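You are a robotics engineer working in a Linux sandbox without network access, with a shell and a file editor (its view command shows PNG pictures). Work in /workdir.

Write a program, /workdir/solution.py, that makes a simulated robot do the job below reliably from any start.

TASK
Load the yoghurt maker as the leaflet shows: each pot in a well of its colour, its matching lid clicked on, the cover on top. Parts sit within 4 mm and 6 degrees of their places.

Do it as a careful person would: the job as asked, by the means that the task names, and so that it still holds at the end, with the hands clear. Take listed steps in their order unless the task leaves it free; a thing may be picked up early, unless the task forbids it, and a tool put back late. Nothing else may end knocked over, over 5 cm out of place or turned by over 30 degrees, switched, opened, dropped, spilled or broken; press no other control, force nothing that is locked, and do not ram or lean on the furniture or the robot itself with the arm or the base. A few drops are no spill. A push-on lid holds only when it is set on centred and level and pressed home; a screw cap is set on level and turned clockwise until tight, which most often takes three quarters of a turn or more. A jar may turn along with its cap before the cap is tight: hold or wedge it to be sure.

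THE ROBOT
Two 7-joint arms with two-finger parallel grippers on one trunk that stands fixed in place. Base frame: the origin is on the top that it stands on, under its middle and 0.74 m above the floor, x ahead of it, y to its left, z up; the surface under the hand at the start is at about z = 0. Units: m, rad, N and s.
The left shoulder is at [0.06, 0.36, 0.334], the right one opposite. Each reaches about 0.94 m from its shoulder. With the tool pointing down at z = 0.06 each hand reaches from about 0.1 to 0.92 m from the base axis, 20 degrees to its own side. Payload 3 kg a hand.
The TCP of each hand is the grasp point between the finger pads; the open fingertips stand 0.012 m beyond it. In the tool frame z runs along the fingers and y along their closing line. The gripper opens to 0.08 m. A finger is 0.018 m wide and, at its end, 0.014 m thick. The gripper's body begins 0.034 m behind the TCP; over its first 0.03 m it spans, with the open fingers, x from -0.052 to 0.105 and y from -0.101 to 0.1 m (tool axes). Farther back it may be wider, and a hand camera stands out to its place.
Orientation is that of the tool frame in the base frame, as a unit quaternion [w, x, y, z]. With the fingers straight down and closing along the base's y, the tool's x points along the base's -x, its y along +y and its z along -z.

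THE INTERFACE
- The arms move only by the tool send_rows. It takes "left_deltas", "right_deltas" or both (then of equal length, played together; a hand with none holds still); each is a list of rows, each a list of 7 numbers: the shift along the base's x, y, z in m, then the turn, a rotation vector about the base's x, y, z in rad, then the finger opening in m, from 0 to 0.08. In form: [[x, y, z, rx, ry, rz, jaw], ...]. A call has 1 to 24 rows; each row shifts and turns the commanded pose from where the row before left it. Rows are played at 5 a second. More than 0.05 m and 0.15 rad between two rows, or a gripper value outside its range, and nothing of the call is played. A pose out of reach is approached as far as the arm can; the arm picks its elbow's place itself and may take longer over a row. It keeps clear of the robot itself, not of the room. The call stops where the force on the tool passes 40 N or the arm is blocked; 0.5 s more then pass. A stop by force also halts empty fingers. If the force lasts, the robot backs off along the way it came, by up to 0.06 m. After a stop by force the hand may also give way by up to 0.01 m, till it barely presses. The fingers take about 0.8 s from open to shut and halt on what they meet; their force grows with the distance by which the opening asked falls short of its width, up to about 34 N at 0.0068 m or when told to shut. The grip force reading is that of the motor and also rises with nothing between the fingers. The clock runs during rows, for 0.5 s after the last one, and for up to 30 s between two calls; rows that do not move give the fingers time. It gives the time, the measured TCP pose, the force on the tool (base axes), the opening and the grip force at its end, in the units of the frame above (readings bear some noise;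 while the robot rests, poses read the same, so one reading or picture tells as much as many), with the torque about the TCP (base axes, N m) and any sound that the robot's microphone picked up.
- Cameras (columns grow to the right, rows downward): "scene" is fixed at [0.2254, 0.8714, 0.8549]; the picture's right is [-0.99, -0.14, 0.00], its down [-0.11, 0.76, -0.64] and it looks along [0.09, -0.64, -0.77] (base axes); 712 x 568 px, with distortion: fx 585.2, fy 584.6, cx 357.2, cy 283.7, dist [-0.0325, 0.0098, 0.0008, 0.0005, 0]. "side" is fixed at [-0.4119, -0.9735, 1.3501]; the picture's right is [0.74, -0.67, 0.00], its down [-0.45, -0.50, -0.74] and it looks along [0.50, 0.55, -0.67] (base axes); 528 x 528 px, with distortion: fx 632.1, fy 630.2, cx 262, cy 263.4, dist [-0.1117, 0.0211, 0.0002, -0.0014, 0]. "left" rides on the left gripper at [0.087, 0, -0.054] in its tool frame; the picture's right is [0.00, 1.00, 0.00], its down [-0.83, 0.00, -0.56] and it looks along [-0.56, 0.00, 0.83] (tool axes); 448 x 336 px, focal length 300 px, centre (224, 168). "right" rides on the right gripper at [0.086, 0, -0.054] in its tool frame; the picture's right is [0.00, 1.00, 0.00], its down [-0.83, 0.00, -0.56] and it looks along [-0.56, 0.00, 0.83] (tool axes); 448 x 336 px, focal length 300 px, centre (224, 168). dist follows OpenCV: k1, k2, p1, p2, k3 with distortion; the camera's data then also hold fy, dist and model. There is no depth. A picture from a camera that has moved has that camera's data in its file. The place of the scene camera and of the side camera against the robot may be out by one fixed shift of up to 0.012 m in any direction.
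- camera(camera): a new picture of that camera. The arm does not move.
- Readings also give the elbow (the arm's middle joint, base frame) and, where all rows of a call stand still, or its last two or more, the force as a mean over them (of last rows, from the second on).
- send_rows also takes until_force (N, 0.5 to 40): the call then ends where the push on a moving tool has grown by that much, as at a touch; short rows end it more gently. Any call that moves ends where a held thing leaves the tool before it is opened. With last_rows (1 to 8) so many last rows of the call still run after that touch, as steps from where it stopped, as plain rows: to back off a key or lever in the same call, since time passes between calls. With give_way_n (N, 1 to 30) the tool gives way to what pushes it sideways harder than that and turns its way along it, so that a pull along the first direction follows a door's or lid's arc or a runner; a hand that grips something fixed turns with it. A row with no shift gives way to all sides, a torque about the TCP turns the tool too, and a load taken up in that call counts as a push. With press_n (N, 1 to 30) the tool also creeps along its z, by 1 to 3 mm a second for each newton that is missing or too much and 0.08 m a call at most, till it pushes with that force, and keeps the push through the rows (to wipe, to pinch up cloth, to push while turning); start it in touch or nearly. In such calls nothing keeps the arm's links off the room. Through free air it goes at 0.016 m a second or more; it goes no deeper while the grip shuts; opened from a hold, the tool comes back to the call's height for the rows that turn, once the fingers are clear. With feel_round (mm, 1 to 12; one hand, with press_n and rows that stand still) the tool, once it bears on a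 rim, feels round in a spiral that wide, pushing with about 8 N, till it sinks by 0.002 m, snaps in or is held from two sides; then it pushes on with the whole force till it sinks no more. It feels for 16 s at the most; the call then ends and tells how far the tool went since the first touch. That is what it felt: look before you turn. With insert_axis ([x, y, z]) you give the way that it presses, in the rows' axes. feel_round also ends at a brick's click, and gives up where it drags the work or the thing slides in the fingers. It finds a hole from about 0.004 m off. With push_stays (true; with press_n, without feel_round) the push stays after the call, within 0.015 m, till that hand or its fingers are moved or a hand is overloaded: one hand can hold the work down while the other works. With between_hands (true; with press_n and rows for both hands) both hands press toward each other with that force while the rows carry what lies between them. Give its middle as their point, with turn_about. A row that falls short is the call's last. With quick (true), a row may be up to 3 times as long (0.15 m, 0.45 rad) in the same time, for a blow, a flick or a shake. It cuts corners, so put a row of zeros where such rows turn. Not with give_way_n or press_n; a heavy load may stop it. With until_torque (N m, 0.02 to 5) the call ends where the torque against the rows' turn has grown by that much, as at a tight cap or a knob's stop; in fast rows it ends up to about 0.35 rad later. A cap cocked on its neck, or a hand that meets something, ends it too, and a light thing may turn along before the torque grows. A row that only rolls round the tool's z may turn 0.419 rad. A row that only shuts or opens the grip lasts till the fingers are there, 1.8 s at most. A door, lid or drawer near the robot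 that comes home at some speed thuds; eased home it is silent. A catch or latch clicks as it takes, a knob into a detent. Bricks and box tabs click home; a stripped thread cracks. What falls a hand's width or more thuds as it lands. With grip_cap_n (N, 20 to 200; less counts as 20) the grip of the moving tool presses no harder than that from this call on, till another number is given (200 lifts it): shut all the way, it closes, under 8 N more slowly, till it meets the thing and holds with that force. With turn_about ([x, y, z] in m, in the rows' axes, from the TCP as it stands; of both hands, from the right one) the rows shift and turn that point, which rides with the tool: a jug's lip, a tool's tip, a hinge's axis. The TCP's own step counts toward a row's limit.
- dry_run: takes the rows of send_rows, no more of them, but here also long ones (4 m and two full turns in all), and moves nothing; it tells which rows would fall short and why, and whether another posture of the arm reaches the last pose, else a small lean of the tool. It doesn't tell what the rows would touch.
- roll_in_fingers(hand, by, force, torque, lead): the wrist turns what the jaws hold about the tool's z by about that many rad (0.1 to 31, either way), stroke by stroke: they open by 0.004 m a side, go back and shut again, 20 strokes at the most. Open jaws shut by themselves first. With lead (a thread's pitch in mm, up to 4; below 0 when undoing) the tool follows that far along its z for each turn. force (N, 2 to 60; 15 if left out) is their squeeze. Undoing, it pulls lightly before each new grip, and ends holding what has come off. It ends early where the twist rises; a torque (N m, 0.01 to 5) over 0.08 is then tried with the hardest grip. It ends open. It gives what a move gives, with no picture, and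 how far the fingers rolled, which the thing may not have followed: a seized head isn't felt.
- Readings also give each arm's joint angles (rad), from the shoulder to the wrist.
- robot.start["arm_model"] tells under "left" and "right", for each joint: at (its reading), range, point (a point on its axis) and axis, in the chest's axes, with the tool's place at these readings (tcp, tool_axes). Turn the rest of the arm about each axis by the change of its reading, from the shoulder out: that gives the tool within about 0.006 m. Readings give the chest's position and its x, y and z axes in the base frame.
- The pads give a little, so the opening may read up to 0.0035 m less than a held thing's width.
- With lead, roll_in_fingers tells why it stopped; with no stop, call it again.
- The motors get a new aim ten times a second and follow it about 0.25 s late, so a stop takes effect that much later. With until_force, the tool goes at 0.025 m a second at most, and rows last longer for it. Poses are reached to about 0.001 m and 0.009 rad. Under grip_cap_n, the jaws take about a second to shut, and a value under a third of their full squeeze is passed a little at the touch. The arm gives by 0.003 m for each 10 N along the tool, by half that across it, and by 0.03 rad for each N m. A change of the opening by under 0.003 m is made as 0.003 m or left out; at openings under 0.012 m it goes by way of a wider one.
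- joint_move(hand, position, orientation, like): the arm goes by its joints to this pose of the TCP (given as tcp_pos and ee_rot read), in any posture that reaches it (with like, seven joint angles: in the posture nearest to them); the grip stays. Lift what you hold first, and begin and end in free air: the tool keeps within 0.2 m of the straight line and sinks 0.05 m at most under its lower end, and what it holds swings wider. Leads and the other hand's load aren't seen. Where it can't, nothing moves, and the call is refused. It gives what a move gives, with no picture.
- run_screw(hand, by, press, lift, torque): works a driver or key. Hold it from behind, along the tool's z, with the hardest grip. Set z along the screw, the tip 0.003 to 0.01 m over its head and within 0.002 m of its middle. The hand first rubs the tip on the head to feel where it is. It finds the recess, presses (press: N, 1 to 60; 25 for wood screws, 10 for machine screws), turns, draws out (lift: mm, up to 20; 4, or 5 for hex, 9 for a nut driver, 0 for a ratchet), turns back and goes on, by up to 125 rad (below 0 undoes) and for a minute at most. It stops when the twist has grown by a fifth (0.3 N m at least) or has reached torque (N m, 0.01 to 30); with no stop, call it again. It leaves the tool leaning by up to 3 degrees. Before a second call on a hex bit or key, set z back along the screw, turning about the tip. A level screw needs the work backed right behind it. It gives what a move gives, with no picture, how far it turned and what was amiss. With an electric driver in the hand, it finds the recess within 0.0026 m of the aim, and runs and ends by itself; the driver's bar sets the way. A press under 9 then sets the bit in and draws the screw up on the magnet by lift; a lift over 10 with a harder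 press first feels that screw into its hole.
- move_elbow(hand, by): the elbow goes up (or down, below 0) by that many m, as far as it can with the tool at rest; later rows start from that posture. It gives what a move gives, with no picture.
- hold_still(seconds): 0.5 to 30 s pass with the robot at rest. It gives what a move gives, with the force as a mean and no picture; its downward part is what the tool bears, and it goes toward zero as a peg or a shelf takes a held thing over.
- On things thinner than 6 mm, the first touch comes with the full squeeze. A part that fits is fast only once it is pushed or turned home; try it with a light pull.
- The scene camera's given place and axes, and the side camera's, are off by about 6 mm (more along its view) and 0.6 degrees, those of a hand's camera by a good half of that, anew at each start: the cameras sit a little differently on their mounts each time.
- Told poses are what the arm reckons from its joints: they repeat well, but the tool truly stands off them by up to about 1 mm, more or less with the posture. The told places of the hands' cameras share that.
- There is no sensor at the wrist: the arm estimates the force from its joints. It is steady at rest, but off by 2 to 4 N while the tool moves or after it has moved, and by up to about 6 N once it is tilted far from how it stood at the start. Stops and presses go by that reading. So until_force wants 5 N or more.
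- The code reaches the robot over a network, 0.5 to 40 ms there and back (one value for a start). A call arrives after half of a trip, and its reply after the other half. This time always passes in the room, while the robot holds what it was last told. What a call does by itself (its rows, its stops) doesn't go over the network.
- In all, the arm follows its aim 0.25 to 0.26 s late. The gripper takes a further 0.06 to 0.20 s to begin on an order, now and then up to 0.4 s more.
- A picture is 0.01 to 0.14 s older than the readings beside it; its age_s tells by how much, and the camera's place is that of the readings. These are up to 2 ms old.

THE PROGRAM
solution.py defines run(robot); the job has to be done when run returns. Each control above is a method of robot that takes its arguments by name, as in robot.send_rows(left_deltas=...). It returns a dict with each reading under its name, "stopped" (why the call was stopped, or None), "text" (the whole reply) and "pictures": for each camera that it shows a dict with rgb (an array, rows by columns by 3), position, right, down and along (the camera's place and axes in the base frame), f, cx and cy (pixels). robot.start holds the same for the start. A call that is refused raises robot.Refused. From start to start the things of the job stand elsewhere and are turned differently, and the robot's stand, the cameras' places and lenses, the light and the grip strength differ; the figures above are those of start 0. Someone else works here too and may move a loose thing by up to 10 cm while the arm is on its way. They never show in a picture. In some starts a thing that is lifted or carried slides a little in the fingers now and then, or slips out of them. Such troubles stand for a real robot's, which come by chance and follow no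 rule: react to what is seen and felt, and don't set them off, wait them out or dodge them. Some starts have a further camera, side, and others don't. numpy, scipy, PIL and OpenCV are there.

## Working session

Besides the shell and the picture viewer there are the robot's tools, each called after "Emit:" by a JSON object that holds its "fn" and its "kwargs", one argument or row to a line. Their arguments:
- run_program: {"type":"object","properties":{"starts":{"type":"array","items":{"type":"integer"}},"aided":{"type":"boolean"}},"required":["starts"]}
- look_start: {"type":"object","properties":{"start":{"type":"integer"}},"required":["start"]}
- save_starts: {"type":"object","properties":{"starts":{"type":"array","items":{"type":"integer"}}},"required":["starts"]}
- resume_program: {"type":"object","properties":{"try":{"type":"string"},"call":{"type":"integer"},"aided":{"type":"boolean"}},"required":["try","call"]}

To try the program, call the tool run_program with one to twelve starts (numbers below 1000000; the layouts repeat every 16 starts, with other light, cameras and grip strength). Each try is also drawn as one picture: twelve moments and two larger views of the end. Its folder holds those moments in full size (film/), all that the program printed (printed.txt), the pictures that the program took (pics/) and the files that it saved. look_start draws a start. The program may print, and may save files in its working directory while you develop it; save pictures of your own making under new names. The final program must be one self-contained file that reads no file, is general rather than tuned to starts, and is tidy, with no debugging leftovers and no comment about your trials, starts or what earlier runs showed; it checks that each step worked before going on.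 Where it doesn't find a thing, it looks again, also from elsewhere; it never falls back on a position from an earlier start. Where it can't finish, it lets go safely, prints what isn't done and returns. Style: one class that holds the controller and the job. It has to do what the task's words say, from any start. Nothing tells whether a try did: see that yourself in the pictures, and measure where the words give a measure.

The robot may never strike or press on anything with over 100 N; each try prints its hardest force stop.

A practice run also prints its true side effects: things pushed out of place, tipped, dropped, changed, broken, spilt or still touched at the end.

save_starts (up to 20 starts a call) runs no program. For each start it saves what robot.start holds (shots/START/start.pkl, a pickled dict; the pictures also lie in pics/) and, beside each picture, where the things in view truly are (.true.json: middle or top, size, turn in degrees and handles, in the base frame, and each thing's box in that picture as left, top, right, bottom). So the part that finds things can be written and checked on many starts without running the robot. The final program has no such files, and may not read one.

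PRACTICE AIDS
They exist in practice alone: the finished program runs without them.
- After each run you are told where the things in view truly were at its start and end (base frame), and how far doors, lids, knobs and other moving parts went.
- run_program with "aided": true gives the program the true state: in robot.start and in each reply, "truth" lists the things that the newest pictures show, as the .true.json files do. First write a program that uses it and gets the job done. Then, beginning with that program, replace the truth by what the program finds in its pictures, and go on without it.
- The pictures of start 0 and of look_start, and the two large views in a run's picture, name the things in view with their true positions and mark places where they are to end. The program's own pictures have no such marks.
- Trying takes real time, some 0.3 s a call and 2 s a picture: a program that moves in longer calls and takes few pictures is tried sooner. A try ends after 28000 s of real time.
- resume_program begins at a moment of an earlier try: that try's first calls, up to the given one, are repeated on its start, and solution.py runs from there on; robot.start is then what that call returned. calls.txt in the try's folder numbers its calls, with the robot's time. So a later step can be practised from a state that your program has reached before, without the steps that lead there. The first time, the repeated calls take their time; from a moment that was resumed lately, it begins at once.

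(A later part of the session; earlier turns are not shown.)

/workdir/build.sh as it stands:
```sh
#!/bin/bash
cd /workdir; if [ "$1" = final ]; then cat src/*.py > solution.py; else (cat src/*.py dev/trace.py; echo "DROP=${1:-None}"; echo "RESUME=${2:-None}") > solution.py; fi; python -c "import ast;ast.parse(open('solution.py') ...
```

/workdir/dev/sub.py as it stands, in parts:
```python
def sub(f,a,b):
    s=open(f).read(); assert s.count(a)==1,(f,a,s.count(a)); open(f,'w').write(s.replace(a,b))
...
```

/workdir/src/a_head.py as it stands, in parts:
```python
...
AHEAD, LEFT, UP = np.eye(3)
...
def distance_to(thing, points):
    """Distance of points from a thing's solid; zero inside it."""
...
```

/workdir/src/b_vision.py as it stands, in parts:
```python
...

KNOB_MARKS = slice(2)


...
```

```bash
cd /workdir && sed -n 241,472p src/c_motion.py
```

```text
            index, postures = inverse(arm, places[batch], tools[batch])
            ease = (costs[batch[index]] + 4 * shortfall(joint_room(arm, postures), 0.35)
                    + 2.0 * (abs(postures[:, 4]) > 1.6) + abs(postures) @ [0.15, 0, 0.35, 0, 0.35, 0, 0.15])
            best = np.argsort(ease)
            best = np.append(best[:200], best[200::max(len(best) // 200, 1)])
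            if len(best):
                room, body = self.arm_gaps(hand, postures[best], spheres, skip, rest_posture(0.4))
                cost = ease[best] + 3 * shortfall(room, 0.02) + 5 * shortfall(body, 0.04)
                valid = (room > 0.002) & (body > BODY_GAP)
                rated += zip(batch[index[best]][valid], postures[best][valid], cost[valid])
                rated.sort(key=lambda entry: entry[2])
        return rated

    def make_way(self, hand, postures):
        """Rests the other arm clear of these postures of the working one; returns whether it could."""
        other, spheres = HANDS[1 - HANDS.index(hand)], self.tool_spheres(hand)
        rests = [rest_posture(outward) for outward in (1.0, 0.4, 1.6, 0.0, 2.2)]
        rests.sort(key=lambda rest: abs(rest - self.posture(other)).max() > 0.1)
        gaps = np.array([self.arm_gaps(hand, np.array(postures), spheres, None, rest)[1].min() for rest in rests])
        rest = rests[np.argmax(gaps >= min(gaps.max(), 0.08) - 0.002)]
        return abs(rest - self.posture(other)).max() < 0.1 or self.swing(other, rest)

    # ------------------------------------------------------------ looking

    def take_view(self, hand):
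        self.play(hand, self.still(hand, 1))
        picture = self.robot.camera(camera=hand)["pictures"][hand]
        return make_view(picture, self.cameras[hand], *self.pose(hand), self.now[hand + "_gripper_width"])

    def look_at(self, hand, target, yaw, tilt, distance):
        """A list with one view of a place from about this direction; empty if the arm can't get there."""
        turns, tips = grid(np.radians([0, -20, 20, -45, 45]), np.radians([0, -12, 12]))
        tools, spheres = tool_down(yaw + turns, tilt + tips), self.tool_spheres(hand)
        places = target - tools @ (CAMERA_PLACE + distance * CAMERA_AXIS)
        costs = self.pose_costs(places, tools, spheres) + 5 * abs(turns) + 12 * abs(tips)
        rated = self.rate_postures(hand, places, tools, spheres, costs=costs)
        if not rated:
            return []
        posture = min(rated, key=lambda entry: entry[2] + 0.2 * abs(entry[1] - self.posture(hand)).max())[1]
        return [self.take_view(hand)] if self.make_way(hand, [posture]) and self.swing(hand, posture) else []

    def look_round(self, hand, target, distance):
        """Views of a place from three sides."""
        yaw = bearing(target - self.arms[hand].foot)
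        return [view for turn, tilt in ((-1.3, 0.0), (0.0, 0.5), (1.3, 0.0))
                for view in self.look_at(hand, target, yaw + turn, tilt, distance)]

    def nearest_hand(self, place):
        return min(HANDS, key=lambda hand: norm(place - self.arms[hand].foot))

    def fit(self, thing, views, slack=None, reach=0.008):
        """A copy of a thing fitted to the views, with the share of it borne out and how much of it is visible."""
        blockers = self.obstacles(thing) + [self.held(hand) for hand in HANDS if self.load[hand]]
        blockers = [other for other in blockers if other.kind != "cover" or thing.kind != "maker"]
        blockers += [make_thing("post", arm.foot) for arm in self.arms.values()]
        fitted, slack = copy(thing), slack_of(thing) if slack is None else slack
        if thing.kind == "maker":
            fitted.place = level(thing.place)
        fitted.share, fitted.sight = refine(fitted, views, slack, blockers, reach)
        if thing.kind == "lid" and fitted.share > 0.7:
            orient(fitted, views, blockers)
        return fitted

    def confirm(self, thing, views, least_sight=0.55):
        """Refits a thing where it is believed to be. Returns whether it is there, or None if the views can't tell."""
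        fitted = self.fit(thing, views)
        if fitted.sight < least_sight:
            return None
        if fitted.share < (0.42 if thing.kind == "maker" else 0.62):
            return False
        if thing.kind != "maker":
            settle(fitted)
        thing.place, thing.frame = fitted.place, fitted.frame
        return True

    def forget(self, thing):
        self.loose = [other for other in self.loose if other is not thing]

    def table_spots(self, step=0.005):
        return np.stack(grid(np.arange(-0.15, FRONT_LIMIT, step), np.arange(-0.9, 0.9, step), [0]), 1)

    def find_large(self, kind, views, yaws, spots, least_share):
        """The maker, the leaflet or the cover, as the views bear it out best; or None.

        Each view judges a guess by itself, since the cameras need not be calibrated yet.
        """
        guesses = [guess for view in views for guess in islice(search([view], kind, None, spots, spin(UP, yaws)), 5)]
        found = []
        for guess in sorted(guesses, key=lambda guess: -guess.score)[:12]:
            thing = self.fit(guess, views, reach=0.012)
            fits = [self.fit(thing, [view], reach=0.01) for view in views]
            thing.share = sum(fit.share * fit.sight for fit in fits) / max(sum(fit.sight for fit in fits), 0.5)
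            found += [thing] if thing.share > least_share else []
        return max(found, key=lambda thing: thing.share + 0.4 * thing.score, default=None)

    def find_maker_and_leaflet(self, views):
        spots = self.table_spots()
        self.maker = self.maker or self.find_large("maker", views, sweep(6), spots[spots[:, 0] > 0.1], 0.68)
        self.leaflet = self.leaflet or self.find_large("leaflet", views, sweep(4, 100) - 2.45,
                                                       spots[spots[:, 0] > 0.3], 0.6)

    def find_cover(self, views):
        spots = self.table_spots()
        for thing in self.obstacles():
            spots = spots[distance_to(thing, spots) > 0.06]
        covers = [self.find_large("cover", views, sweep(10, 180), spots, 0.6)]
        if self.maker and self.focus is not None:
            covers += self.leaning_covers(views)
        self.loose += sorted(filter(None, covers), key=lambda cover: -cover.share)[:1]

    def leaning_covers(self, views):
        """Poses of a cover that rests on the maker. Its knob tells where it is, its outline how it is turned."""
        spots = self.table_spots(0.007)
        spots = (spots[distance_to(self.maker, spots) < 0.15, None] + np.arange(0, 0.1, 0.007)[:, None] * UP)
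        guess = next(search(views, "cover", None, spots.reshape(-1, 3), [np.eye(3)], KNOB_MARKS), None)
        if guess is None or guess.score < 1.2:
            return []
        knob, slack, fits = KNOB_PROFILE[-1][1] * UP, [0.01, 0.01, 0.01, 0.3, 0.3, 0.3], []
        views = [view for view in views if in_picture(view, guess.place + knob)]
        for tip, turn in product(rotation(np.vstack([[0, 0, 0], 0.33 * circle(6)])), spin(UP, sweep(20, 180))):
            cover = make_thing("cover", guess.place + knob - tip @ knob, None, tip @ turn)
            fits.append(self.fit(cover, views, slack, 0.025))
        fits = [self.fit(cover, views, slack) for cover in sorted(fits, key=lambda cover: -cover.share)[:5]]
        return [cover for cover in fits if cover.share > 0.7]

    def is_new(self, thing):
        """Whether a thing in this pose overlaps none that is known."""
        spheres = thing_spheres(thing)
        solids = [other for other in self.obstacles() if other is not self.maker or thing.place[2] < 0.008]
        return all((distance_to(other, spheres[:, :3]) > 0.001).all() for other in solids)

    def find_standing(self, views):
        """Adds the pots and lids that stand on the table and were not known."""
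        spots = self.table_spots()
        guesses = [(guess, view) for view, kind, colour in product(views, ("lid", "pot"), COLOURS)
                   for guess in islice(search([view], kind, colour, spots, [np.eye(3)]), 5)]
        for guess, view in sorted(guesses, key=lambda entry: -entry[0].score):
            for some in ([view], views):
                if self.is_new(guess):
                    thing = self.fit(guess, some)
                    if thing.share > 0.8 and thing.share * thing.sight > 0.72 and settle(thing) and self.is_new(thing):
                        self.loose.append(thing)

    def find_fallen(self, kind, colour, views):
        """Adds a pot or lid that lies, leans, or has come to rest on the maker."""
        frames = [np.eye(3), *leaning(*grid(sweep(30), [0.45, 0.9, 1.25])), *leaning(sweep(15), np.pi / 2)]
        spots = self.table_spots(0.007)
        spots = spots[np.any([in_picture(view, spots) for view in views], 0)]
        if self.maker:
            above = spots[distance_to(self.maker, spots) < 0.02]
            heights = (SEAT["pot"], 0.025, DECK, 0.048, 0.06, 0.071, 0.083)
            spots = np.vstack([spots[distance_to(self.maker, spots) > 0]] + [above + z * UP for z in heights])
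        for thing in self.obstacles(self.maker):
            spots = spots[distance_to(thing, spots + 0.012 * UP) > 0]
        fits = []
        for guess in islice(search(views, kind, colour, spots, frames), 12):
            slack = [0.01, 0.01, 0.01, 0.3, 0.3, 0.3]
            thing = self.fit(self.fit(guess, views, slack, 0.012), views, slack, 0.004)
            settled = copy(thing)
            if settle(settled, 2):
                settled = self.fit(settled, views)
                thing = settled if settled.share > thing.share - 0.08 else thing
            fits += [thing] if thing.share > 0.72 and thing.share * thing.sight > 1.0 and self.is_new(thing) else []
        self.loose += sorted(fits, key=lambda thing: -thing.share)[:1]

    def missing(self):
        """The kinds and colours of the things that are not accounted for."""
        wanted = [("maker", None)] + [(step.kind, step.colour) for step in STEPS]
        for thing in [self.maker, *self.loose, *self.fitted.values(), *self.load.values()]:
            if thing and (thing.kind, thing.colour) in wanted:
                wanted.remove((thing.kind, thing.colour))
        return wanted

    def take_stock(self, views, seen=None):
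        """Brings what is known of the table up to date with these views."""
        if self.maker and self.confirm(self.maker, views) is False:
            self.maker = None
        self.loose = [thing for thing in self.loose if thing is seen or self.confirm(thing, views) is not False]
        if len(views) > 1:
            self.find_maker_and_leaflet(views)
            if ("cover", None) in self.missing():
                self.find_cover(views)
        self.find_standing(views)

    def find_strays(self, views):
        for kind, colour in self.missing():
            if colour and len(views) > 1:
                self.find_fallen(kind, colour, views)

    def calibrate(self, hand):
        """Finds how a camera sits on its hand, from views of the maker."""
        camera, views = self.cameras[hand], self.look_round(hand, self.maker.place, 0.29)
        maker = copy(self.maker)
        for reach in (0.01, 0.003):
            share, sight = refine(maker, views, [0.01, 0.01, 0.0005, 0, 0, 0.05], self.obstacles(self.maker), reach,
                                  [0.004] * 3 + [0.007] * 3)
        camera.calibrated = share > 0.75 and sight > 1.1
        if camera.calibrated:
            self.maker = maker
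        else:
            camera.mount[:] = 0

    def look_over(self, turn, shift):
        """Views of the whole table, with the lookouts turned and shifted outward by so much."""
        views = []
        for hand, side in zip(HANDS, (1, -1)):
            own = [view for x, y, tilt in LOOKOUTS
                   for view in self.look_at(hand, np.array([x, side * (y + shift), 0]), side * turn, tilt, 0.53)]
            if own and self.cameras[hand].table is None:
                balance(self.cameras[hand], own)
            views += own
        return views

    def survey(self):
        """Looks over the table, from other places in each round, until everything is accounted for."""
        for change in (0, 1, -1):
            views = self.look_over(*change * self.random.uniform([0.3, -0.16], [0.7, -0.06]))
            uncalibrated = [hand for hand in HANDS if not self.cameras[hand].calibrated]
            if uncalibrated:
                self.find_maker_and_leaflet(views)
                self.surveyed = self.surveyed or self.leaflet is not None or change < 0
                if not (self.maker and self.surveyed):
                    continue
                for hand in uncalibrated:
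                    self.calibrate(hand)
                for view in views:
                    aim(view)
            self.take_stock(views)
            if change or self.focus is not None:
                self.find_strays(views)
            if not self.missing() and all(camera.calibrated for camera in self.cameras.values()):
                return
```

```bash
cd /workdir && cat src/d_job.py
```

```text
    # ------------------------------------------------------------ picking up

    def grasps(self, thing, grip, goal):
        """Ways to take a thing with this grip. The hand comes from above, or partly along its own lean.

        An arm can bring an upright tool no closer to its base than about 0.3 m, which matters at the goal too.
        """
        yaw, lean, slant = grid(sweep(7.5), np.radians(grip.leans), [0, 1])
        tools = thing.frame @ tool_down(yaw, lean) @ spin(UP, np.pi / 2 * (grip.leans == ENDWISE))
        steep, askew = -tools[:, 2, 2], tools[:, 2, 1]
        wanted = (steep > 0.4) & (abs(askew) < 0.75) & ((slant == 0) | (steep < 0.955))
        tools, lean, slant, askew = tools[wanted], lean[wanted], slant[wanted, None], askew[wanted]
        if not wanted.any():
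            return
        places, spheres = grip_point(thing, tools, grip), hand_spheres(grip.take)
        rises = HOVER[thing.kind] * unit(unit(UP - askew[:, None] * tools[..., 1]) - 2 * slant * tools[..., 2])
        in_view = dot(unit(middle_of(thing) - places - rises - tools @ CAMERA_PLACE), tools @ CAMERA_AXIS)
        costs = np.max([self.pose_costs(places + share * rises, tools, spheres, thing) for share in (0, 0.5, 1)], 0)
        costs += 10 * np.maximum(0.95 - in_view, 0) + 4 * abs(askew) + 5 * (abs(lean) > STANDING_LEAN)
        costs += 4 * np.maximum(abs(lean) - np.arccos(np.minimum(-tools[:, 2, 2], 1)), 0)
        for hand in HANDS:
            foot = self.arms[hand].foot
            far = 1.5 * norm(thing.place - foot) + 2 * ramp(norm(level(goal.place) - foot), 0.33, 0.3) * (lean == 0)
            for index, posture, cost in self.rate_postures(hand, places + rises, tools, spheres, thing, costs + far):
                yield Record(hand=hand, grip=grip, place=places[index], tool=tools[index], rise=rises[index],
                             lean=abs(lean[index]), posture=posture, cost=cost)

    def low_posture(self, thing, grasp):
        """The posture in which the arm ends a grasp's descent, or None if it is not clear."""
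        _, postures = inverse(self.arms[grasp.hand], grasp.place[None], grasp.tool[None], 120)
        postures = postures[np.argsort(norm(postures - grasp.posture))[:5]]
        if len(postures):
            room, body = self.arm_gaps(grasp.hand, postures, hand_spheres(grasp.grip.take), thing, rest_posture(0.4))
            if abs(postures[0] - grasp.posture).max() < 0.8 and room.min() > 0 and body.max() > BODY_GAP:
                return postures[0]
        return None

    def approach(self, thing, goal):
        """Brings a hand over the thing and returns a grasp that the arm can make from there, or None."""
        limit = len(self.tried) + 10
        for grasp in (grasp for grip in GRIPS if grip.kind == thing.kind
                      for grasp in sorted(self.grasps(thing, grip, goal), key=lambda grasp: grasp.cost)):
            if len(self.tried) == limit:
                break
            if any(grasp.hand == old.hand and norm(grasp.place - old.place) < 0.02
                   and abs(grasp.posture - old.posture).max() < 0.3 for old in self.tried):
                continue
            low = self.low_posture(thing, grasp)
            if low is None:
                continue
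            self.tried.append(grasp)
            self.set_jaw(grasp.hand, grasp.grip.take)
            if (self.make_way(grasp.hand, [grasp.posture, low]) and self.swing(grasp.hand, grasp.posture)
                    and self.in_reach(grasp.hand, [(grasp.place, grasp.tool)])):
                return grasp
        return None

    def pick_up(self, thing, goal):
        """Closes a hand on a thing, after a fresh look at it. Returns the grasp, or None if there is none."""
        self.focus, planned, unknown = thing.place, copy(thing), len(self.missing())
        grasp = self.approach(thing, goal)
        if grasp is None:
            return None
        hand, views = grasp.hand, [self.take_view(grasp.hand)]
        there = self.confirm(thing, views, 0.35)
        if there is False or norm(thing.place - planned.place) > 0.012 or abs(incline(thing) - incline(planned)) > 0.3:
            raise Setback("it is not where it was")
        if self.alarms < 2:
            self.take_stock(views, thing)
            if len(self.missing()) > unknown:
                self.alarms += 1
                raise Setback("something near it is not where it was")
        tool = rotation(np.cross(planned.frame[:, 2], thing.frame[:, 2])) @ grasp.tool
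        place = grip_point(thing, tool, grasp.grip)
        if self.tool_gaps(place[None], tool[None], self.tool_spheres(hand), thing)[0][0] < 0:
            raise Setback("something is in the fingers' way")
        self.glide(hand, [(place + grasp.rise, tool)])
        self.lower(hand, place, tool)
        if norm(self.pose(hand)[0] - place) > 0.004:
            self.play(hand, self.rows_through(hand, [(place + grasp.rise, tool)], 0.02))
            raise Setback("the hand did not get down to it")
        squeeze, force = SQUEEZE[thing.kind]
        self.set_jaw(hand, grasp.grip.hold - squeeze, force)
        self.forget(thing)
        place, tool = self.pose(hand)
        thing.place = thing.place - (middle_of(thing) - place) @ tool[:, 1] * tool[:, 1]
        self.take_load(hand, thing, grasp.grip)
        self.check_grip(hand)
        return grasp

    def take_load(self, hand, thing, grip):
        """Notes how a thing sits in the hand."""
        place, tool = self.pose(hand)
        load = make_thing(thing.kind, (thing.place - place) @ tool, thing.colour, tool.T @ thing.frame)
        load.grip, load.spheres = grip, thing_spheres(load)
        self.load[hand] = load

    def held(self, hand):
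        """The thing in the hand, in the base frame."""
        (place, tool), load = self.pose(hand), self.load[hand]
        return make_thing(load.kind, place + tool @ load.place, load.colour, tool @ load.frame)

    def holds(self, hand):
        return abs(self.now[hand + "_gripper_width"] - self.load[hand].grip.hold) < 0.004

    def check_grip(self, hand):
        if not self.holds(hand):
            raise Setback("it is not in the fingers")

    # ------------------------------------------------------------ carrying

    def skim(self, hand, spots, tools, goal, floor):
        """The poses that take the load over these spots as low as is clear, with their cost; or None."""
        load, heights = self.load[hand], floor + np.arange(0, 0.115, 0.011)
        lowest = spots + [rest_offset(load.kind, tool @ load.frame) for tool in tools] - tools @ load.place
        places = lowest[:, None] + heights[:, None] * UP
        room, body = self.tool_gaps(places.reshape(-1, 3), tools.repeat(len(heights), 0), self.tool_spheres(hand))
        room, body = room.reshape(len(spots), -1), body.reshape(len(spots), -1)
        gained = 0.1 * norm(spots - spots[[0, -1], None])[..., None] - 0.002
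        clear = room > np.clip((room[[0, -1]].max(1)[:, None, None] + gained).min(0), 0.001, CARRY_GAP)
        clear &= body > np.minimum(body[0, 0] + gained[0], 0.015)
        clear[-1] &= heights > min(goal.place[2] * (incline(goal) < 1) + 0.022, heights[-2])
        levels = np.pad(clear.argmax(1), 1, "edge")
        chosen = np.arange(len(spots)), np.max([levels[:-2], levels[1:-1], levels[2:]], 0)
        if not clear[chosen].all() or body[0, :chosen[1][0] + 1].min() < min(body[0, 0] - 0.002, 0.003):
            return None
        return 6 * heights[chosen[1]].mean() + shortfall(body[chosen], 0.08).mean(), list(zip(places[chosen], tools))

    def paths(self, hand, goal, tipping, turn, floor):
        """Clear paths for the load to above the goal, the short and low ones first."""
        start, end, foot = level(middle_of(self.held(hand))), level(middle_of(goal)), self.arms[hand].foot
        middle, share, paths = (start + end) / 2, np.linspace(0, 1, 21), []
        vias = [middle] + [np.array([x, y, 0]) for x in (0.3, 0.37, 0.44) for y in (start[1], middle[1])]
        vias += [foot + 0.34 * unit(point - foot) for point in (start, middle)] + list(end + 0.13 * circle(8))
        for via in vias:
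            lengths = np.cumsum([0, norm(via - start), norm(end - via)]) + [0, 1e-6, 2e-6]
            spots = np.stack([np.interp(share * lengths[2], lengths, axis) for axis in zip(start, via, end)], 1)
            for late in (0.0, 0.4):
                done = ramp(share, late, 1)
                tools = spin(UP, turn * done) @ rotation(tipping * done[:, None]) @ self.pose(hand)[1]
                path = self.skim(hand, spots, tools, goal, floor)
                if path:
                    paths.append((path[0] + lengths[2] + 0.1 * late, path[1]))
        return [poses for _, poses in sorted(paths, key=lambda path: path[0])]

    def goal_poses(self, hand, goal):
        """The tipping and the turns that bring the load to the goal, with the tool's places and axes there."""
        tool = self.pose(hand)[1]
        tipping, turns = turning(self.held(hand), goal, tool)
        tools = spin(UP, turns) @ rotation(tipping) @ tool
        return tipping, turns, goal.place - tools @ self.load[hand].place, tools

    def ways(self, hand, goal, floor):
        """Yields ways to carry the load: the poses of a path, then the pose at the goal."""
        posture, tried = self.posture(hand), []
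        tipping, turns, places, tools = self.goal_poses(hand, goal)
        rated = self.rate_postures(hand, places, tools, hand_spheres(self.load[hand].grip.leave))
        for index, end, _ in sorted(rated, key=lambda entry: entry[2] + 0.4 * abs(entry[1] - posture)[2::2].sum()):
            turn = turns[index]
            if len(tried) == 4 or any(abs(wrap(turn - old)) < 0.4 for old in tried):
                continue
            if not tried:
                self.make_way(hand, [posture, end])
            tried.append(turn)
            for way_round in [turn] + [turn - 2 * np.pi * np.sign(turn)] * int(abs(turn) > 1.5):
                for poses in self.paths(hand, goal, tipping, way_round, floor)[:6:5]:
                    yield poses + [(places[index], tools[index])]

    def carry(self, hand, goals, floors=(CARRY_FLOOR,), tries=12):
        """Lifts the load and carries it to above the first goal that it can; returns that goal, or None."""
        for goal, floor in product(goals, floors):
            for poses in islice(self.ways(hand, goal, floor), tries):
                if self.in_reach(hand, poses + poses[-2:-1]):
                    for part in (poses[:1], poses[1:-1]):
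                        self.glide(hand, part, step=0.025)
                        self.check_grip(hand)
                    return goal
        return None

    def fetch(self, thing, goal):
        """Brings a thing to above the goal and returns the hand that holds it.

        A thing that can be had only in an awkward grasp is first set down in the open and taken anew.
        """
        for _ in range(5):
            grasp = self.pick_up(thing, goal)
            if grasp is None:
                self.make_room(thing)
            elif grasp.lean < PLACING_LEAN and self.carry(grasp.hand, [goal]):
                return grasp.hand
            else:
                thing = self.set_aside(grasp.hand)
                if not settle(thing):
                    raise Setback("it had to be tipped over")
        raise Setback("there is no way to carry it")

    def make_room(self, thing):
        """Moves away a neighbour that may keep the hand from a thing."""
        self.tried = []
        neighbours = [other for other in self.loose if 0 < norm(other.place - thing.place) < 0.15]
        for other in sorted(neighbours, key=lambda other: norm(other.place - thing.place)):
            grasp = self.pick_up(other, other)
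            if grasp:
                self.set_aside(grasp.hand, 0.12)
                return
        raise Setback("there is no way to reach it")

    # ------------------------------------------------------------ setting down

    def pose_for(self, hand, goal, above):
        """The tool's pose that holds the load this far above the goal."""
        _, turns, places, tools = self.goal_poses(hand, goal)
        least = np.argmin(abs(turns))
        return places[least] + above * UP, tools[least]

    def seat(self, hand, goal, depth=0.006):
        """Lowers the load until it bears, at most this deep under the goal; returns how far above the goal it is."""
        if not self.lower(hand, *self.pose_for(hand, goal, 0.005), step=0.0025):
            self.lower(hand, *self.pose_for(hand, goal, -depth), step=0.0012, force=6)
        self.check_grip(hand)
        return self.held(hand).place[2] - goal.place[2]

    def let_go(self, hand):
        """Opens the fingers and draws back; returns the thing that they held."""
        thing, opening = self.held(hand), self.load[hand].grip.leave
        self.load[hand], self.focus = None, thing.place
        settle(thing)
        self.loose.append(thing)
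        self.set_jaw(hand, opening)
        self.rise(hand, self.pose(hand)[0][2] + HOVER[thing.kind])
        return thing

    def open_places(self, hand, least_shift):
        """Poses for the load where a hand can come at it freely, as nearly upright as the grasp allows."""
        thing, foot = self.held(hand), self.arms[hand].foot
        stands = -self.load[hand].frame[2, 2] > np.cos(STANDING_LEAN)
        radius = norm(np.array(HALF["cover"])) if thing.kind == "cover" else RADIUS[thing.kind] + 0.025 * (not stands)
        x, y = grid(np.arange(0.2, 0.49, 0.02), np.arange(-0.7, 0.71, 0.02))
        spots = np.stack([x, y, 0 * x], 1)[abs(y) < max(0.45, abs(thing.place[1]))]
        room = self.room_gap(spots[:, None] + 0.01 * UP, radius, table=False)
        shift = norm(spots - level(middle_of(thing)))
        base = np.minimum(*[norm(spots - arm.foot) for arm in self.arms.values()])
        costs = shift + 0.5 * shortfall(room, 0.06) + 2 * np.maximum(0.34 - base, 0)
        chosen = []
        for spot in spots[np.argsort(costs)][((room > 0.02) & (shift > least_shift))[np.argsort(costs)]]:
            if len(chosen) < 10 and all(norm(spot - other) > 0.05 for other in chosen):
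                chosen.append(spot)
        return [resting(thing, spot, leaning(bearing(spot - foot if tilt else thing.frame[:, 0]), tilt))
                for tilt in PARKING_INCLINES[thing.kind] if tilt < incline(thing) + 0.8 and (tilt or stands)
                for spot in chosen]

    def turn_over(self, hand, goals):
        """Swings an upturned lid round to just above a goal; returns whether it could."""
        self.rise(hand, self.pose(hand)[0][2] + 0.1)
        for goal in goals:
            _, _, places, tools = self.goal_poses(hand, goal)
            for _, posture, _ in self.rate_postures(hand, places + 0.045 * UP, tools, self.tool_spheres(hand))[:1]:
                if self.make_way(hand, [posture]) and self.swing(hand, posture):
                    return True
        return False

    def set_aside(self, hand, least_shift=0.03):
        """Sets the load down in the open, or else where it is, and returns it."""
        goals = self.open_places(hand, least_shift)
        if self.load[hand].kind == "lid" and incline(self.held(hand)) > 2 and self.turn_over(hand, goals):
            return self.let_go(hand)
        goal = self.carry(hand, goals, (CARRY_FLOOR, 0.01), 2)
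        if goal:
            self.seat(hand, goal, 0.001)
        else:
            thing, (place, tool) = self.held(hand), self.pose(hand)
            drop = thing.place[2] - rest_offset(thing.kind, thing.frame)[2] + 0.006
            self.lower(hand, place - drop * UP, tool, step=0.0025)
        return self.let_go(hand)

    # ------------------------------------------------------------ the job

    def seat_of(self, step):
        """The pose in which the thing of a step is to end."""
        if step.kind == "lid":
            spot = self.fitted["pot", step.well].place
        else:
            spot = WELLS[step.well] if step.kind == "pot" else np.zeros(3)
        place = placed(self.maker, level(spot) + SEAT[step.kind] * UP)
        return make_thing(step.kind, place, step.colour, self.maker.frame)

    def note_fitted(self, thing, well):
        offset = (thing.place - self.maker.place) @ self.maker.frame
        self.fitted[thing.kind, well] = make_thing(thing.kind, offset, thing.colour)

    def sight_load(self, hand, step):
        """Measures in one picture how the load sits in the fingers and where its seat is."""
        views, thing, tool = [self.take_view(hand)], self.held(hand), self.pose(hand)[1]
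        self.check_grip(hand)
        squash = (self.now[hand + "_gripper_width"] + 0.0003) / (2 * RADIUS["pot"]) if thing.kind == "pot" else 1
        squeeze = tool @ np.diag([1, squash, 1]) @ tool.T
        thing.frame = squeeze @ thing.frame
        share, _ = refine(thing, views, np.kron(np.eye(2), tool) * IN_HAND_SLACK[thing.kind])
        if share < 0.6:
            raise Setback("it has shifted in the fingers")
        thing.frame = rotation(rotvec(np.linalg.solve(squeeze, thing.frame)))
        self.take_load(hand, thing, self.load[hand].grip)
        if self.confirm(self.maker, views, 0.1) is False:
            self.focus = self.maker.place
            raise Setback("the maker is not where it was")
        if thing.kind == "lid":
            pot = on_maker(self.maker, self.fitted["pot", step.well])
            pot = self.fit(pot, views, [0.001, 0.001, 0.0003, 0, 0, 0], 0.003)
            if pot.share > 0.6:
                self.note_fitted(pot, step.well)

    def put_on(self, hand, step):
        """Lowers the load onto its seat; returns how far above the seat it came to bear."""
        for _ in range(1 if step.kind == "cover" else 3):
            self.rise(hand, self.pose_for(hand, self.seat_of(step), POISE[step.kind])[0][2])
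            for _ in range(3):
                self.sight_load(hand, step)
                poised = self.pose_for(hand, self.seat_of(step), POISE[step.kind])
                shift = norm(poised[0] - self.pose(hand)[0])
                self.glide(hand, [poised], step=0.015, within=0.0008)
                if shift < 0.008:
                    break
            self.heard = ""
            above = self.seat(hand, self.seat_of(step))
            if above < SEATED:
                break
        return above

    def check_seated(self, hand, step):
        """Looks whether a thing that was let go sits on its seat."""
        views = [self.take_view(hand)]
        self.confirm(self.maker, views, 0.1)
        seat = self.seat_of(step)
        seen = self.fit(seat, views, [0.002, 0.002, 0.001, 0.02, 0.02, 0.02], 0.005)
        off = (seen.place - seat.place) @ seat.frame
        if seen.share < 0.45 or abs(off).max() > 0.0035 or norm(rotvec(seen.frame @ seat.frame.T)) > 0.08:
            raise Setback("it does not sit in its place")

    def press_home(self, hand, lid):
        """Presses on a lid's middle with the fingertips, as upright as the arm can, until it clicks."""
        self.set_jaw(hand, 0.014)
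        held = self.pose(hand)[1]
        righting = rotvec(tool_down(bearing(-held[:, 0])) @ held.T)
        for share in (1, 0.5, 0):
            tool = rotation(share * righting) @ held
            top = lid.place + (HEIGHT["lid"] + abs(tool[2]) @ FINGERTIP) * UP
            if self.in_reach(hand, [(top + 0.012 * UP, tool), (top - 0.008 * UP, tool)]):
                break
        self.glide(hand, [(top + 0.012 * UP, tool)], within=0.001)
        self.lower(hand, top - 0.004 * UP, tool, step=0.002, force=6)
        for force in (20, 30, 30):
            if "snap" not in self.heard:
                self.play(hand, self.still(hand, 8), press_n=force, insert_axis=[0, 0, -1])
        self.rise(hand, top[2] + 0.035)
        if "snap" not in self.heard:
            raise Setback("it did not click")

    def install(self, step):
        """One step of the leaflet. A thing that has strayed onto the maker goes first, else the easiest to reach."""
        things = [thing for thing in self.loose if (thing.kind, thing.colour) == (step.kind, step.colour)]
        if not things or not self.maker or not all(camera.calibrated for camera in self.cameras.values()):
            raise Setback("it or the maker was not found")
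        thing = max(things, key=lambda thing: (distance_to(self.maker, level(middle_of(thing))) < 0.01,
                                               min(norm(thing.place - arm.foot) for arm in self.arms.values())))
        hand = self.fetch(thing, self.seat_of(step))
        above = self.put_on(hand, step)
        if above < (ON_THE_RIM if step.kind == "cover" else SEATED):
            thing = self.let_go(hand)
        if above >= SEATED:
            raise Setback("it does not go all the way down")
        self.check_seated(hand, step)
        if step.kind == "lid" and "snap" not in self.heard:
            self.press_home(hand, self.seat_of(step))
        self.forget(thing)
        self.note_fitted(self.seat_of(step), step.well)

    def empty_hand(self, hand):
        if self.load[hand] and self.holds(hand):
            self.set_aside(hand)
        elif self.load[hand]:
            self.let_go(hand)

    def recover(self):
        """Empties the hands and looks again: first where the last work was done, then everywhere."""
        focus = self.focus
        for hand in HANDS:
            self.empty_hand(hand)
        for place in [] if focus is None else [focus] + [self.focus] * int(norm(self.focus - focus) > 0.15):
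            views = self.look_round(self.nearest_hand(place), level(place), 0.38)
            self.take_stock(views)
            self.find_strays(views)
        if self.missing() or focus is None:
            self.survey()

    def complete(self, step):
        """Does a step, with a fresh look after each setback; returns whether it is done."""
        self.tried, self.alarms = [], 0
        for attempt in range(ATTEMPTS):
            try:
                if attempt:
                    self.recover()
                self.install(step)
                return True
            except (Setback, self.robot.Refused) as setback:
                print(f"{step.name}: {setback}")
        return False

    def raise_hand(self, hand):
        place, tool = self.pose(hand)
        self.glide(hand, [(place + [-0.02, 0, 0.06], tool), (np.array([0.42, place[1], 0.45]), tool)])

    def park(self, hand):
        self.empty_hand(hand)
        self.rise(hand, 0.2)
        self.swing(hand, rest_posture(1.0))

    def work(self):
        left_to_do = list(STEPS)
        try:
            for hand in HANDS:
                self.raise_hand(hand)
            self.survey()
        except (Setback, self.robot.Refused) as setback:
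            print(f"First look: {setback}")
        while left_to_do and self.complete(left_to_do[0]):
            left_to_do.pop(0)
        for hand in HANDS * 2:
            try:
                self.park(hand)
            except (Setback, self.robot.Refused) as setback:
                print(f"Parking the {hand} arm: {setback}")
        print("Not done: " + ", ".join(step.name for step in left_to_do) if left_to_do else "The maker is loaded.")


def run(robot):
    YoghurtJob(robot).work()
```

```bash
cd /workdir && cat dev/sub.py && cat dev/trace.py && cat dev/resume.py && cat dev/show.sh dev/ctx.sh && ls runs
```

```text
def sub(f,a,b):
    s=open(f).read(); assert s.count(a)==1,(f,a,s.count(a)); open(f,'w').write(s.replace(a,b))
def between(f,a,b,new):
    s=open(f).read(); i=s.index(a); k=s.index(b,i); open(f,'w').write(s[:i]+new+s[k:])
A,B,C,D,T,F='src/a_head.py','src/b_vision.py','src/c_motion.py','src/d_job.py','dev/trace.py','dev/fake.py'

import pickle, time, traceback, builtins, sys
LOG=open('log.txt','w')
def log(*a):
    LOG.write(' '.join(map(str,a))+'\n'); LOG.flush()
def print(*a):
    log('>>',*a); builtins.print(*a)
def desc(t):
    return '%s %s %s inc%d'%(t.kind,t.colour or '',np.round(t.place,4).tolist(),np.degrees(incline(t)))+(' yaw%.1f'%np.degrees(bearing(t.frame[:,0])) if t.kind not in RADIUS else ' dir%d'%np.degrees(bearing(t.frame[:,2])) if incline(t)>.1 else '')
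class Traced(YoghurtJob):
    shots=[]
    def call(self,control,**a):
        r=super().call(control,**a)
        h=a.get('hand') or ('left' if 'left_deltas' in a else 'right')
        extra=[l[:110] for l in r['text'].split('\n') if not l.startswith(('left_','right_','chest','truth','time','stops so')) and 'joints allow' not in l]
        log('  %6.1f %s %s %s w%.4f F%s q%s %s'%(r['time'],control[:5],h[0],r[h+'_tcp_pos'],r[h+'_gripper_width'],r[h+'_wrist_force'],np.round(r[h+'_joint angles'],1).tolist(),' '.join(extra)[:200]))
        if r.get('heard') and r['heard']!='snap': print('HEARD',r['heard'],r['time'])
        return r
    def in_reach(self,hand,poses):
        rows=self.rows_through(hand,poses,np.inf,np.inf); t=self.robot.dry_run(**{hand+'_deltas':rows})['text'].split('\n')[0]
        if 'fall short' in t: log('  dry',t[:200])
        return 'fall short' not in t
    def approach(self,thing,goal):
        t0=time.process_time(); log('PICK',desc(thing)); g=super().approach(thing,goal)
        if g: log('GRASP',g.hand,'yaw',round(np.degrees(bearing(-g.tool[:,0]))),'lean',round(np.degrees(g.lean)),'grip',GRIPS.index(g.grip),'cost %.2f'%g.cost,'cpu %.1f'%(time.process_time()-t0))
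        else: print('NO GRASP',desc(thing))
        return g
    def carry(self,hand,goals,*a):
        t0=time.process_time(); g=super().carry(hand,goals,*a); log('CARRIED',desc(g) if g else 'NONE','cpu %.1f'%(time.process_time()-t0)); return g
    def seat(self,hand,goal,*a):
        r=super().seat(hand,goal,*a); log('SEAT above %.4f'%r); return r
    def take_view(self,hand):
        self.play(hand,self.still(hand,1)); r=self.robot.camera(camera=hand); p=r['pictures'][hand]; why=sys._getframe(1).f_code.co_name
        self.shots.append(dict(name=why,cam=hand,pic=p,st={k:v for k,v in self.now.items() if k not in('pictures','truth','text')},truth=r.get('truth'),
            state=pickle.loads(pickle.dumps({k:getattr(self,k) for k in('cameras','load','maker','leaflet','loose','fitted','surveyed','focus')}))))
        log('SHOT',len(self.shots)-1,why)
        return make_view(p,self.cameras[hand],*self.pose(hand),self.now[hand+'_gripper_width'])
    def fit(self,thing,*a,**k):
        f=super().fit(thing,*a,**k); why=sys._getframe(1).f_code.co_name
        if why in('confirm','check_seated','sight_load') and f.sight>.1 and (why!='confirm' or sys._getframe(2).f_code.co_name!='take_stock' or f.share<.7):
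            log('   fit',desc(f),'by',np.round((f.place-thing.place)*1e3,1).tolist(),'share %.2f sight %.2f'%(f.share,f.sight))
        return f
    def take_load(self,hand,thing,grip):
        old=self.load[hand]; super().take_load(hand,thing,grip); new=self.load[hand]
        if old: log('   in hand by',np.round((new.place-old.place)*1e3,1).tolist(),np.degrees(rotvec(new.frame@old.frame.T)).round(1).tolist())
    def take_stock(self,views,*a):
        t0=time.process_time(); old=list(self.loose); super().take_stock(views,*a)
        for t in old:
            if not any(t is u for u in self.loose): log('GONE',desc(t))
        for t in self.loose:
            if not any(t is u for u in old): log('NEW',desc(t),'%.2f %.2f'%(t.share,t.sight))
        if len(views)>1: log('STOCK',len(views),self.missing(),self.maker and desc(self.maker),self.leaflet and desc(self.leaflet),'cpu %.1f'%(time.process_time()-t0))
    def find_strays(self,views):
        t0=time.process_time(); n=len(self.loose); super().find_strays(views)
        for t in self.loose[n:]: print('STRAY',desc(t),'%.2f %.2f'%(t.share,t.sight),'cpu %.1f'%(time.process_time()-t0))
    def calibrate(self,hand):
        super().calibrate(hand); log('CALIB',hand,self.cameras[hand].calibrated,np.round(self.cameras[hand].mount*1e3,1).tolist())
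    def install(self,step):
        log('STEP',step.name); super().install(step)
    drops=0
    def glide(self,hand,poses,*a,**k):
        L=self.load[hand]
        if DROP and L and len(poses)>5 and sys._getframe(3).f_code.co_name=='fetch' and (self.drops<DROP['most'] or L.kind=='cover') and not getattr(self,'dropped',0) and self.rng.random()<DROP[L.kind]:
            near=[i for i,(p,_) in enumerate(poses) if distance_to(self.maker,level(p))<(.12 if L.kind=='cover' else .03)]
            n=int(self.rng.choice(near[:max(1,int(len(near)*.8))])); rows=self.rows_through(hand,poses[:n+1],.025); self.dropped=1; self.drops+=1
            self.play(hand,rows+[rows[-1][:6]+[L.grip.hold+.012]]+[[0]*6+[L.grip.hold+.012]]*2); self.set_jaw(hand,L.grip.hold-SQUEEZE[L.kind][0],20)
            raise Setback('INJECTED at %s'%np.round(self.held(hand).place,3))
        return super().glide(hand,poses,*a,**k)
    def complete(self,step):
        self.dropped=0; return super().complete(step)
    def recover(self):
        try: super().recover()
        finally:
            for t in self.shots[-1]['truth'] or []:
                if t.get('tilt',0)>8 and t['name']!='leaflet': print('  true',t['name'],np.round(t['centre'],3).tolist(),'tilt',t['tilt'])
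def run(robot):
    j=Traced(robot); j.rng=np.random.default_rng(int(time.time()*1e3))
    try:
        if RESUME:
            import base64
            state,first,last,look=pickle.loads(base64.b64decode(RESUME)); j.__dict__.update(state)
            for h in HANDS: j.jaw[h]=j.load[h].grip.hold-SQUEEZE[j.load[h].kind][0] if j.load[h] else min(j.now[h+'_gripper_width'],.08)
            if look: j.recover()
            for step in STEPS[first:last]:
                if not j.complete(step): print('FAILED',step.name); break
            else: print('ALL DONE')
            for h in HANDS: j.park(h)
        else: j.work()
    except Exception: print(traceback.format_exc())
    pickle.dump(j.shots,open('shots.pkl','wb')); print('cpu %.0f'%time.process_time())
# resume.py run shot nsteps look [DROP]: builds a solution that goes on from that shot
import subprocess,base64
exec(open('/workdir/dev/off.py').read())
r,i,n,look=sys.argv[1],int(sys.argv[2]),int(sys.argv[3]),int(sys.argv[4]); S=shots(r); i%=len(S); s=S[i]
first=len(s['state']['fitted']); blob=base64.b64encode(pickle.dumps((s['state'],first,first+n,look))).decode()
subprocess.run(['./build.sh',sys.argv[5] if len(sys.argv)>5 else 'None',repr(blob)],cwd='/workdir')
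calls=[l.split() for l in open(f'/workdir/runs/{r}/calls.txt')]; cams=[int(c[0]) for c in calls if c[-1]=='camera']
print(r,'shot',i,s['name'],'step',STEPS[first].name,'call',cams[i-len(S)]-1)
#!/bin/bash
# show.sh run from to : condensed log
sed -n "${2:-1},${3:-\$}p" runs/$1/log.txt | grep -vE "joint [lr]|look_at|STOCK|fit maker|fit cover|  dry|SHOT|^STEP" | sed 's/q\[[^]]*\]//; s/; the commanded.*//; s/(1 is at the shoulder)//; s/the force on the tool changed by as much as was asked/TOUCH/; s/hand out of reach, approached as far as the arm can/OOR/; s/send_ //' | awk '/^ +[0-9.]+ [lr] /{k=substr($3,1,6) substr($4,1,5) substr($5,1,5) substr($6,1,6); if(k==p && !/stopped/) next; p=k} {print}' | grep -vE " [lr] \[[^]]*, 0\.[2-9][0-9]*\]" | cut -c1-125
#!/bin/bash
# ctx.sh run pattern before after
grep -n -B${3:-8} -A${4:-2} -E "$2" runs/$1/log.txt | sed 's/q\[[^]]*\]//; s/; the commanded.*//' | cut -c1-${5:-170}
002_start0
003_start0
004_start6
005_start14
006_start0
007_start1
007_start2
008_start1
008_start2
008_start3
008_start4
009_start14
010_start14
011_start10
011_start12
011_start15
011_start2
011_start7
011_start9
012_start0
012_start12
012_start15
012_start3
013_start21
013_start22
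013_start24
013_start27
013_start29
013_start30
013_start33
013_start34
013_start36
013_start39
013_start41
013_start42
014_start43
014_start45
014_start48
014_start53
016_start45
017_start45
018_start49
018_start50
018_start54
018_start61
019_start54
020_start49
021_start54
022_start49
```

```bash
cd /workdir && python - <<'E'
exec(open('dev/sub.py').read())
sub(B,"KNOB_MARKS = slice(2)\n","# The first two groups of the cover's marks are those of its knob.\nKNOB_MARKS = slice(2)\n")
sub(C,"spots = (spots[distance_to(self.maker, spots) < 0.15, None] + np.arange(0, 0.1, 0.007)[:, None] * UP)","spots = spots[distance_to(self.maker, spots) < 0.15, None] + np.arange(0, 0.1, 0.007)[:, None] * UP")
E
cat runs/022_start49/printed.txt | head -20; grep -n "SHOT" runs/022_start49/log.txt | head -30; python dev/resume.py 022_start49 20 1 1
```

```text
  true blue lid [0.359, -0.2, 0.006] tilt 180
first blue lid: it had to be tipped over
cover: INJECTED at [ 0.412 -0.107  0.098]
  true clear cover [0.414, -0.113, 0.092] tilt 22
cover: it or the maker was not found
  true clear cover [0.414, -0.113, 0.092] tilt 22
cover: it or the maker was not found
  true clear cover [0.414, -0.113, 0.092] tilt 22
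cover: it is not where it was
  true clear cover [0.414, -0.113, 0.092] tilt 22
cover: it or the maker was not found
  true clear cover [0.414, -0.113, 0.092] tilt 22
cover: it or the maker was not found
  true clear cover [0.414, -0.113, 0.092] tilt 22
cover: it or the maker was not found
  true clear cover [0.414, -0.113, 0.092] tilt 22
cover: it or the maker was not found
  true clear cover [0.414, -0.113, 0.092] tilt 22
cover: it or the maker was not found
  true clear cover [0.414, -0.113, 0.092] tilt 22
5:SHOT 0 look_at
9:SHOT 1 look_at
13:SHOT 2 look_at
24:SHOT 3 pick_up
40:SHOT 4 look_at
44:SHOT 5 look_at
48:SHOT 6 look_at
64:SHOT 7 pick_up
73:SHOT 8 sight_load
85:SHOT 9 check_seated
101:SHOT 10 pick_up
122:SHOT 11 pick_up
131:SHOT 12 sight_load
142:SHOT 13 check_seated
160:SHOT 14 pick_up
174:SHOT 15 look_at
178:SHOT 16 look_at
182:SHOT 17 look_at
191:SHOT 18 look_at
195:SHOT 19 look_at
199:SHOT 20 look_at
205:SHOT 21 look_at
209:SHOT 22 look_at
213:SHOT 23 look_at
216:SHOT 24 look_at
219:SHOT 25 look_at
224:SHOT 26 look_at
228:SHOT 27 look_at
232:SHOT 28 look_at
235:SHOT 29 look_at
022_start49 shot 20 look_at step cover call 895
```

Emit:
{"fn": "resume_program", "kwargs": {
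  "try": "022_start49",
  "call": 895,
  "aided": true
}}

```text
start 49: the program ran to its end; ended at 1348 s after 40 calls; force stops 0; side effects: none; picture: runs/023_start49/film.png
truly, at the start (base frame, m): yoghurt maker middle [0.353, 0.019, 0.022], turned -86.0 degrees; strawberry pot middle [0.191, 0.412, 0.033], turned 88.0 degrees; strawberry pot middle [0.24, 0.236, 0.033], turned 168.0 degrees; mango pot middle [0.309, 0.311, 0.033], turned 92.0 degrees; mango pot middle [0.144, 0.1, 0.033], turned 143.0 degrees; plain pot middle [0.39, 0.387, 0.033], turned -93.0 degrees; plain pot middle [0.379, 0.472, 0.033], turned 157.0 degrees; clear cover middle [0.577, -0.169, 0.04], turned -93.0 degrees; red lid middle [0.182, -0.196, 0.006], turned 38.0 degrees; red lid middle [0.369, -0.219, 0.006], turned -71.0 degrees; yellow lid middle [0.165, -0.016, 0.006], turned 37.0 degrees; yellow lid middle [0.369, -0.347, 0.006], turned -176.0 degrees; blue lid middle [0.226, -0.482, 0.006], turned 4.0 degrees; blue lid middle [0.203, -0.314, 0.006], turned -30.0 degrees; leaflet middle [0.601, 0.195, 0.133], turned -94.0 degrees
truly, at the end (base frame, m): yoghurt maker middle [0.353, 0.019, 0.022], turned -86.0 degrees; strawberry pot middle [0.386, 0.098, 0.047], turned -47.0 degrees; strawberry pot middle [0.309, 0.093, 0.047], turned -36.0 degrees; mango pot middle [0.39, 0.021, 0.047], turned 47.0 degrees; mango pot middle [0.315, 0.017, 0.047], turned 105.0 degrees; plain pot middle [0.397, -0.054, 0.047], turned -130.0 degrees; plain pot middle [0.319, -0.058, 0.047], turned 78.0 degrees; clear cover middle [0.353, 0.02, 0.076], turned -87.0 degrees; red lid middle [0.386, 0.098, 0.077], turned 75.0 degrees; red lid middle [0.309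, 0.093, 0.077], turned -55.0 degrees; yellow lid middle [0.315, 0.017, 0.077], turned 44.0 degrees; yellow lid middle [0.39, 0.021, 0.077], turned 177.0 degrees; blue lid middle [0.319, -0.058, 0.077], turned -65.0 degrees; blue lid middle [0.397, -0.054, 0.077], turned 75.0 degrees
  true clear cover [0.414, -0.113, 0.092] tilt 22
ALL DONE
cpu 9
```

```bash
cd /workdir && ./build.sh "dict(most=4,pot=.3,lid=.4,cover=.7)"
```

```text
(no output)
```

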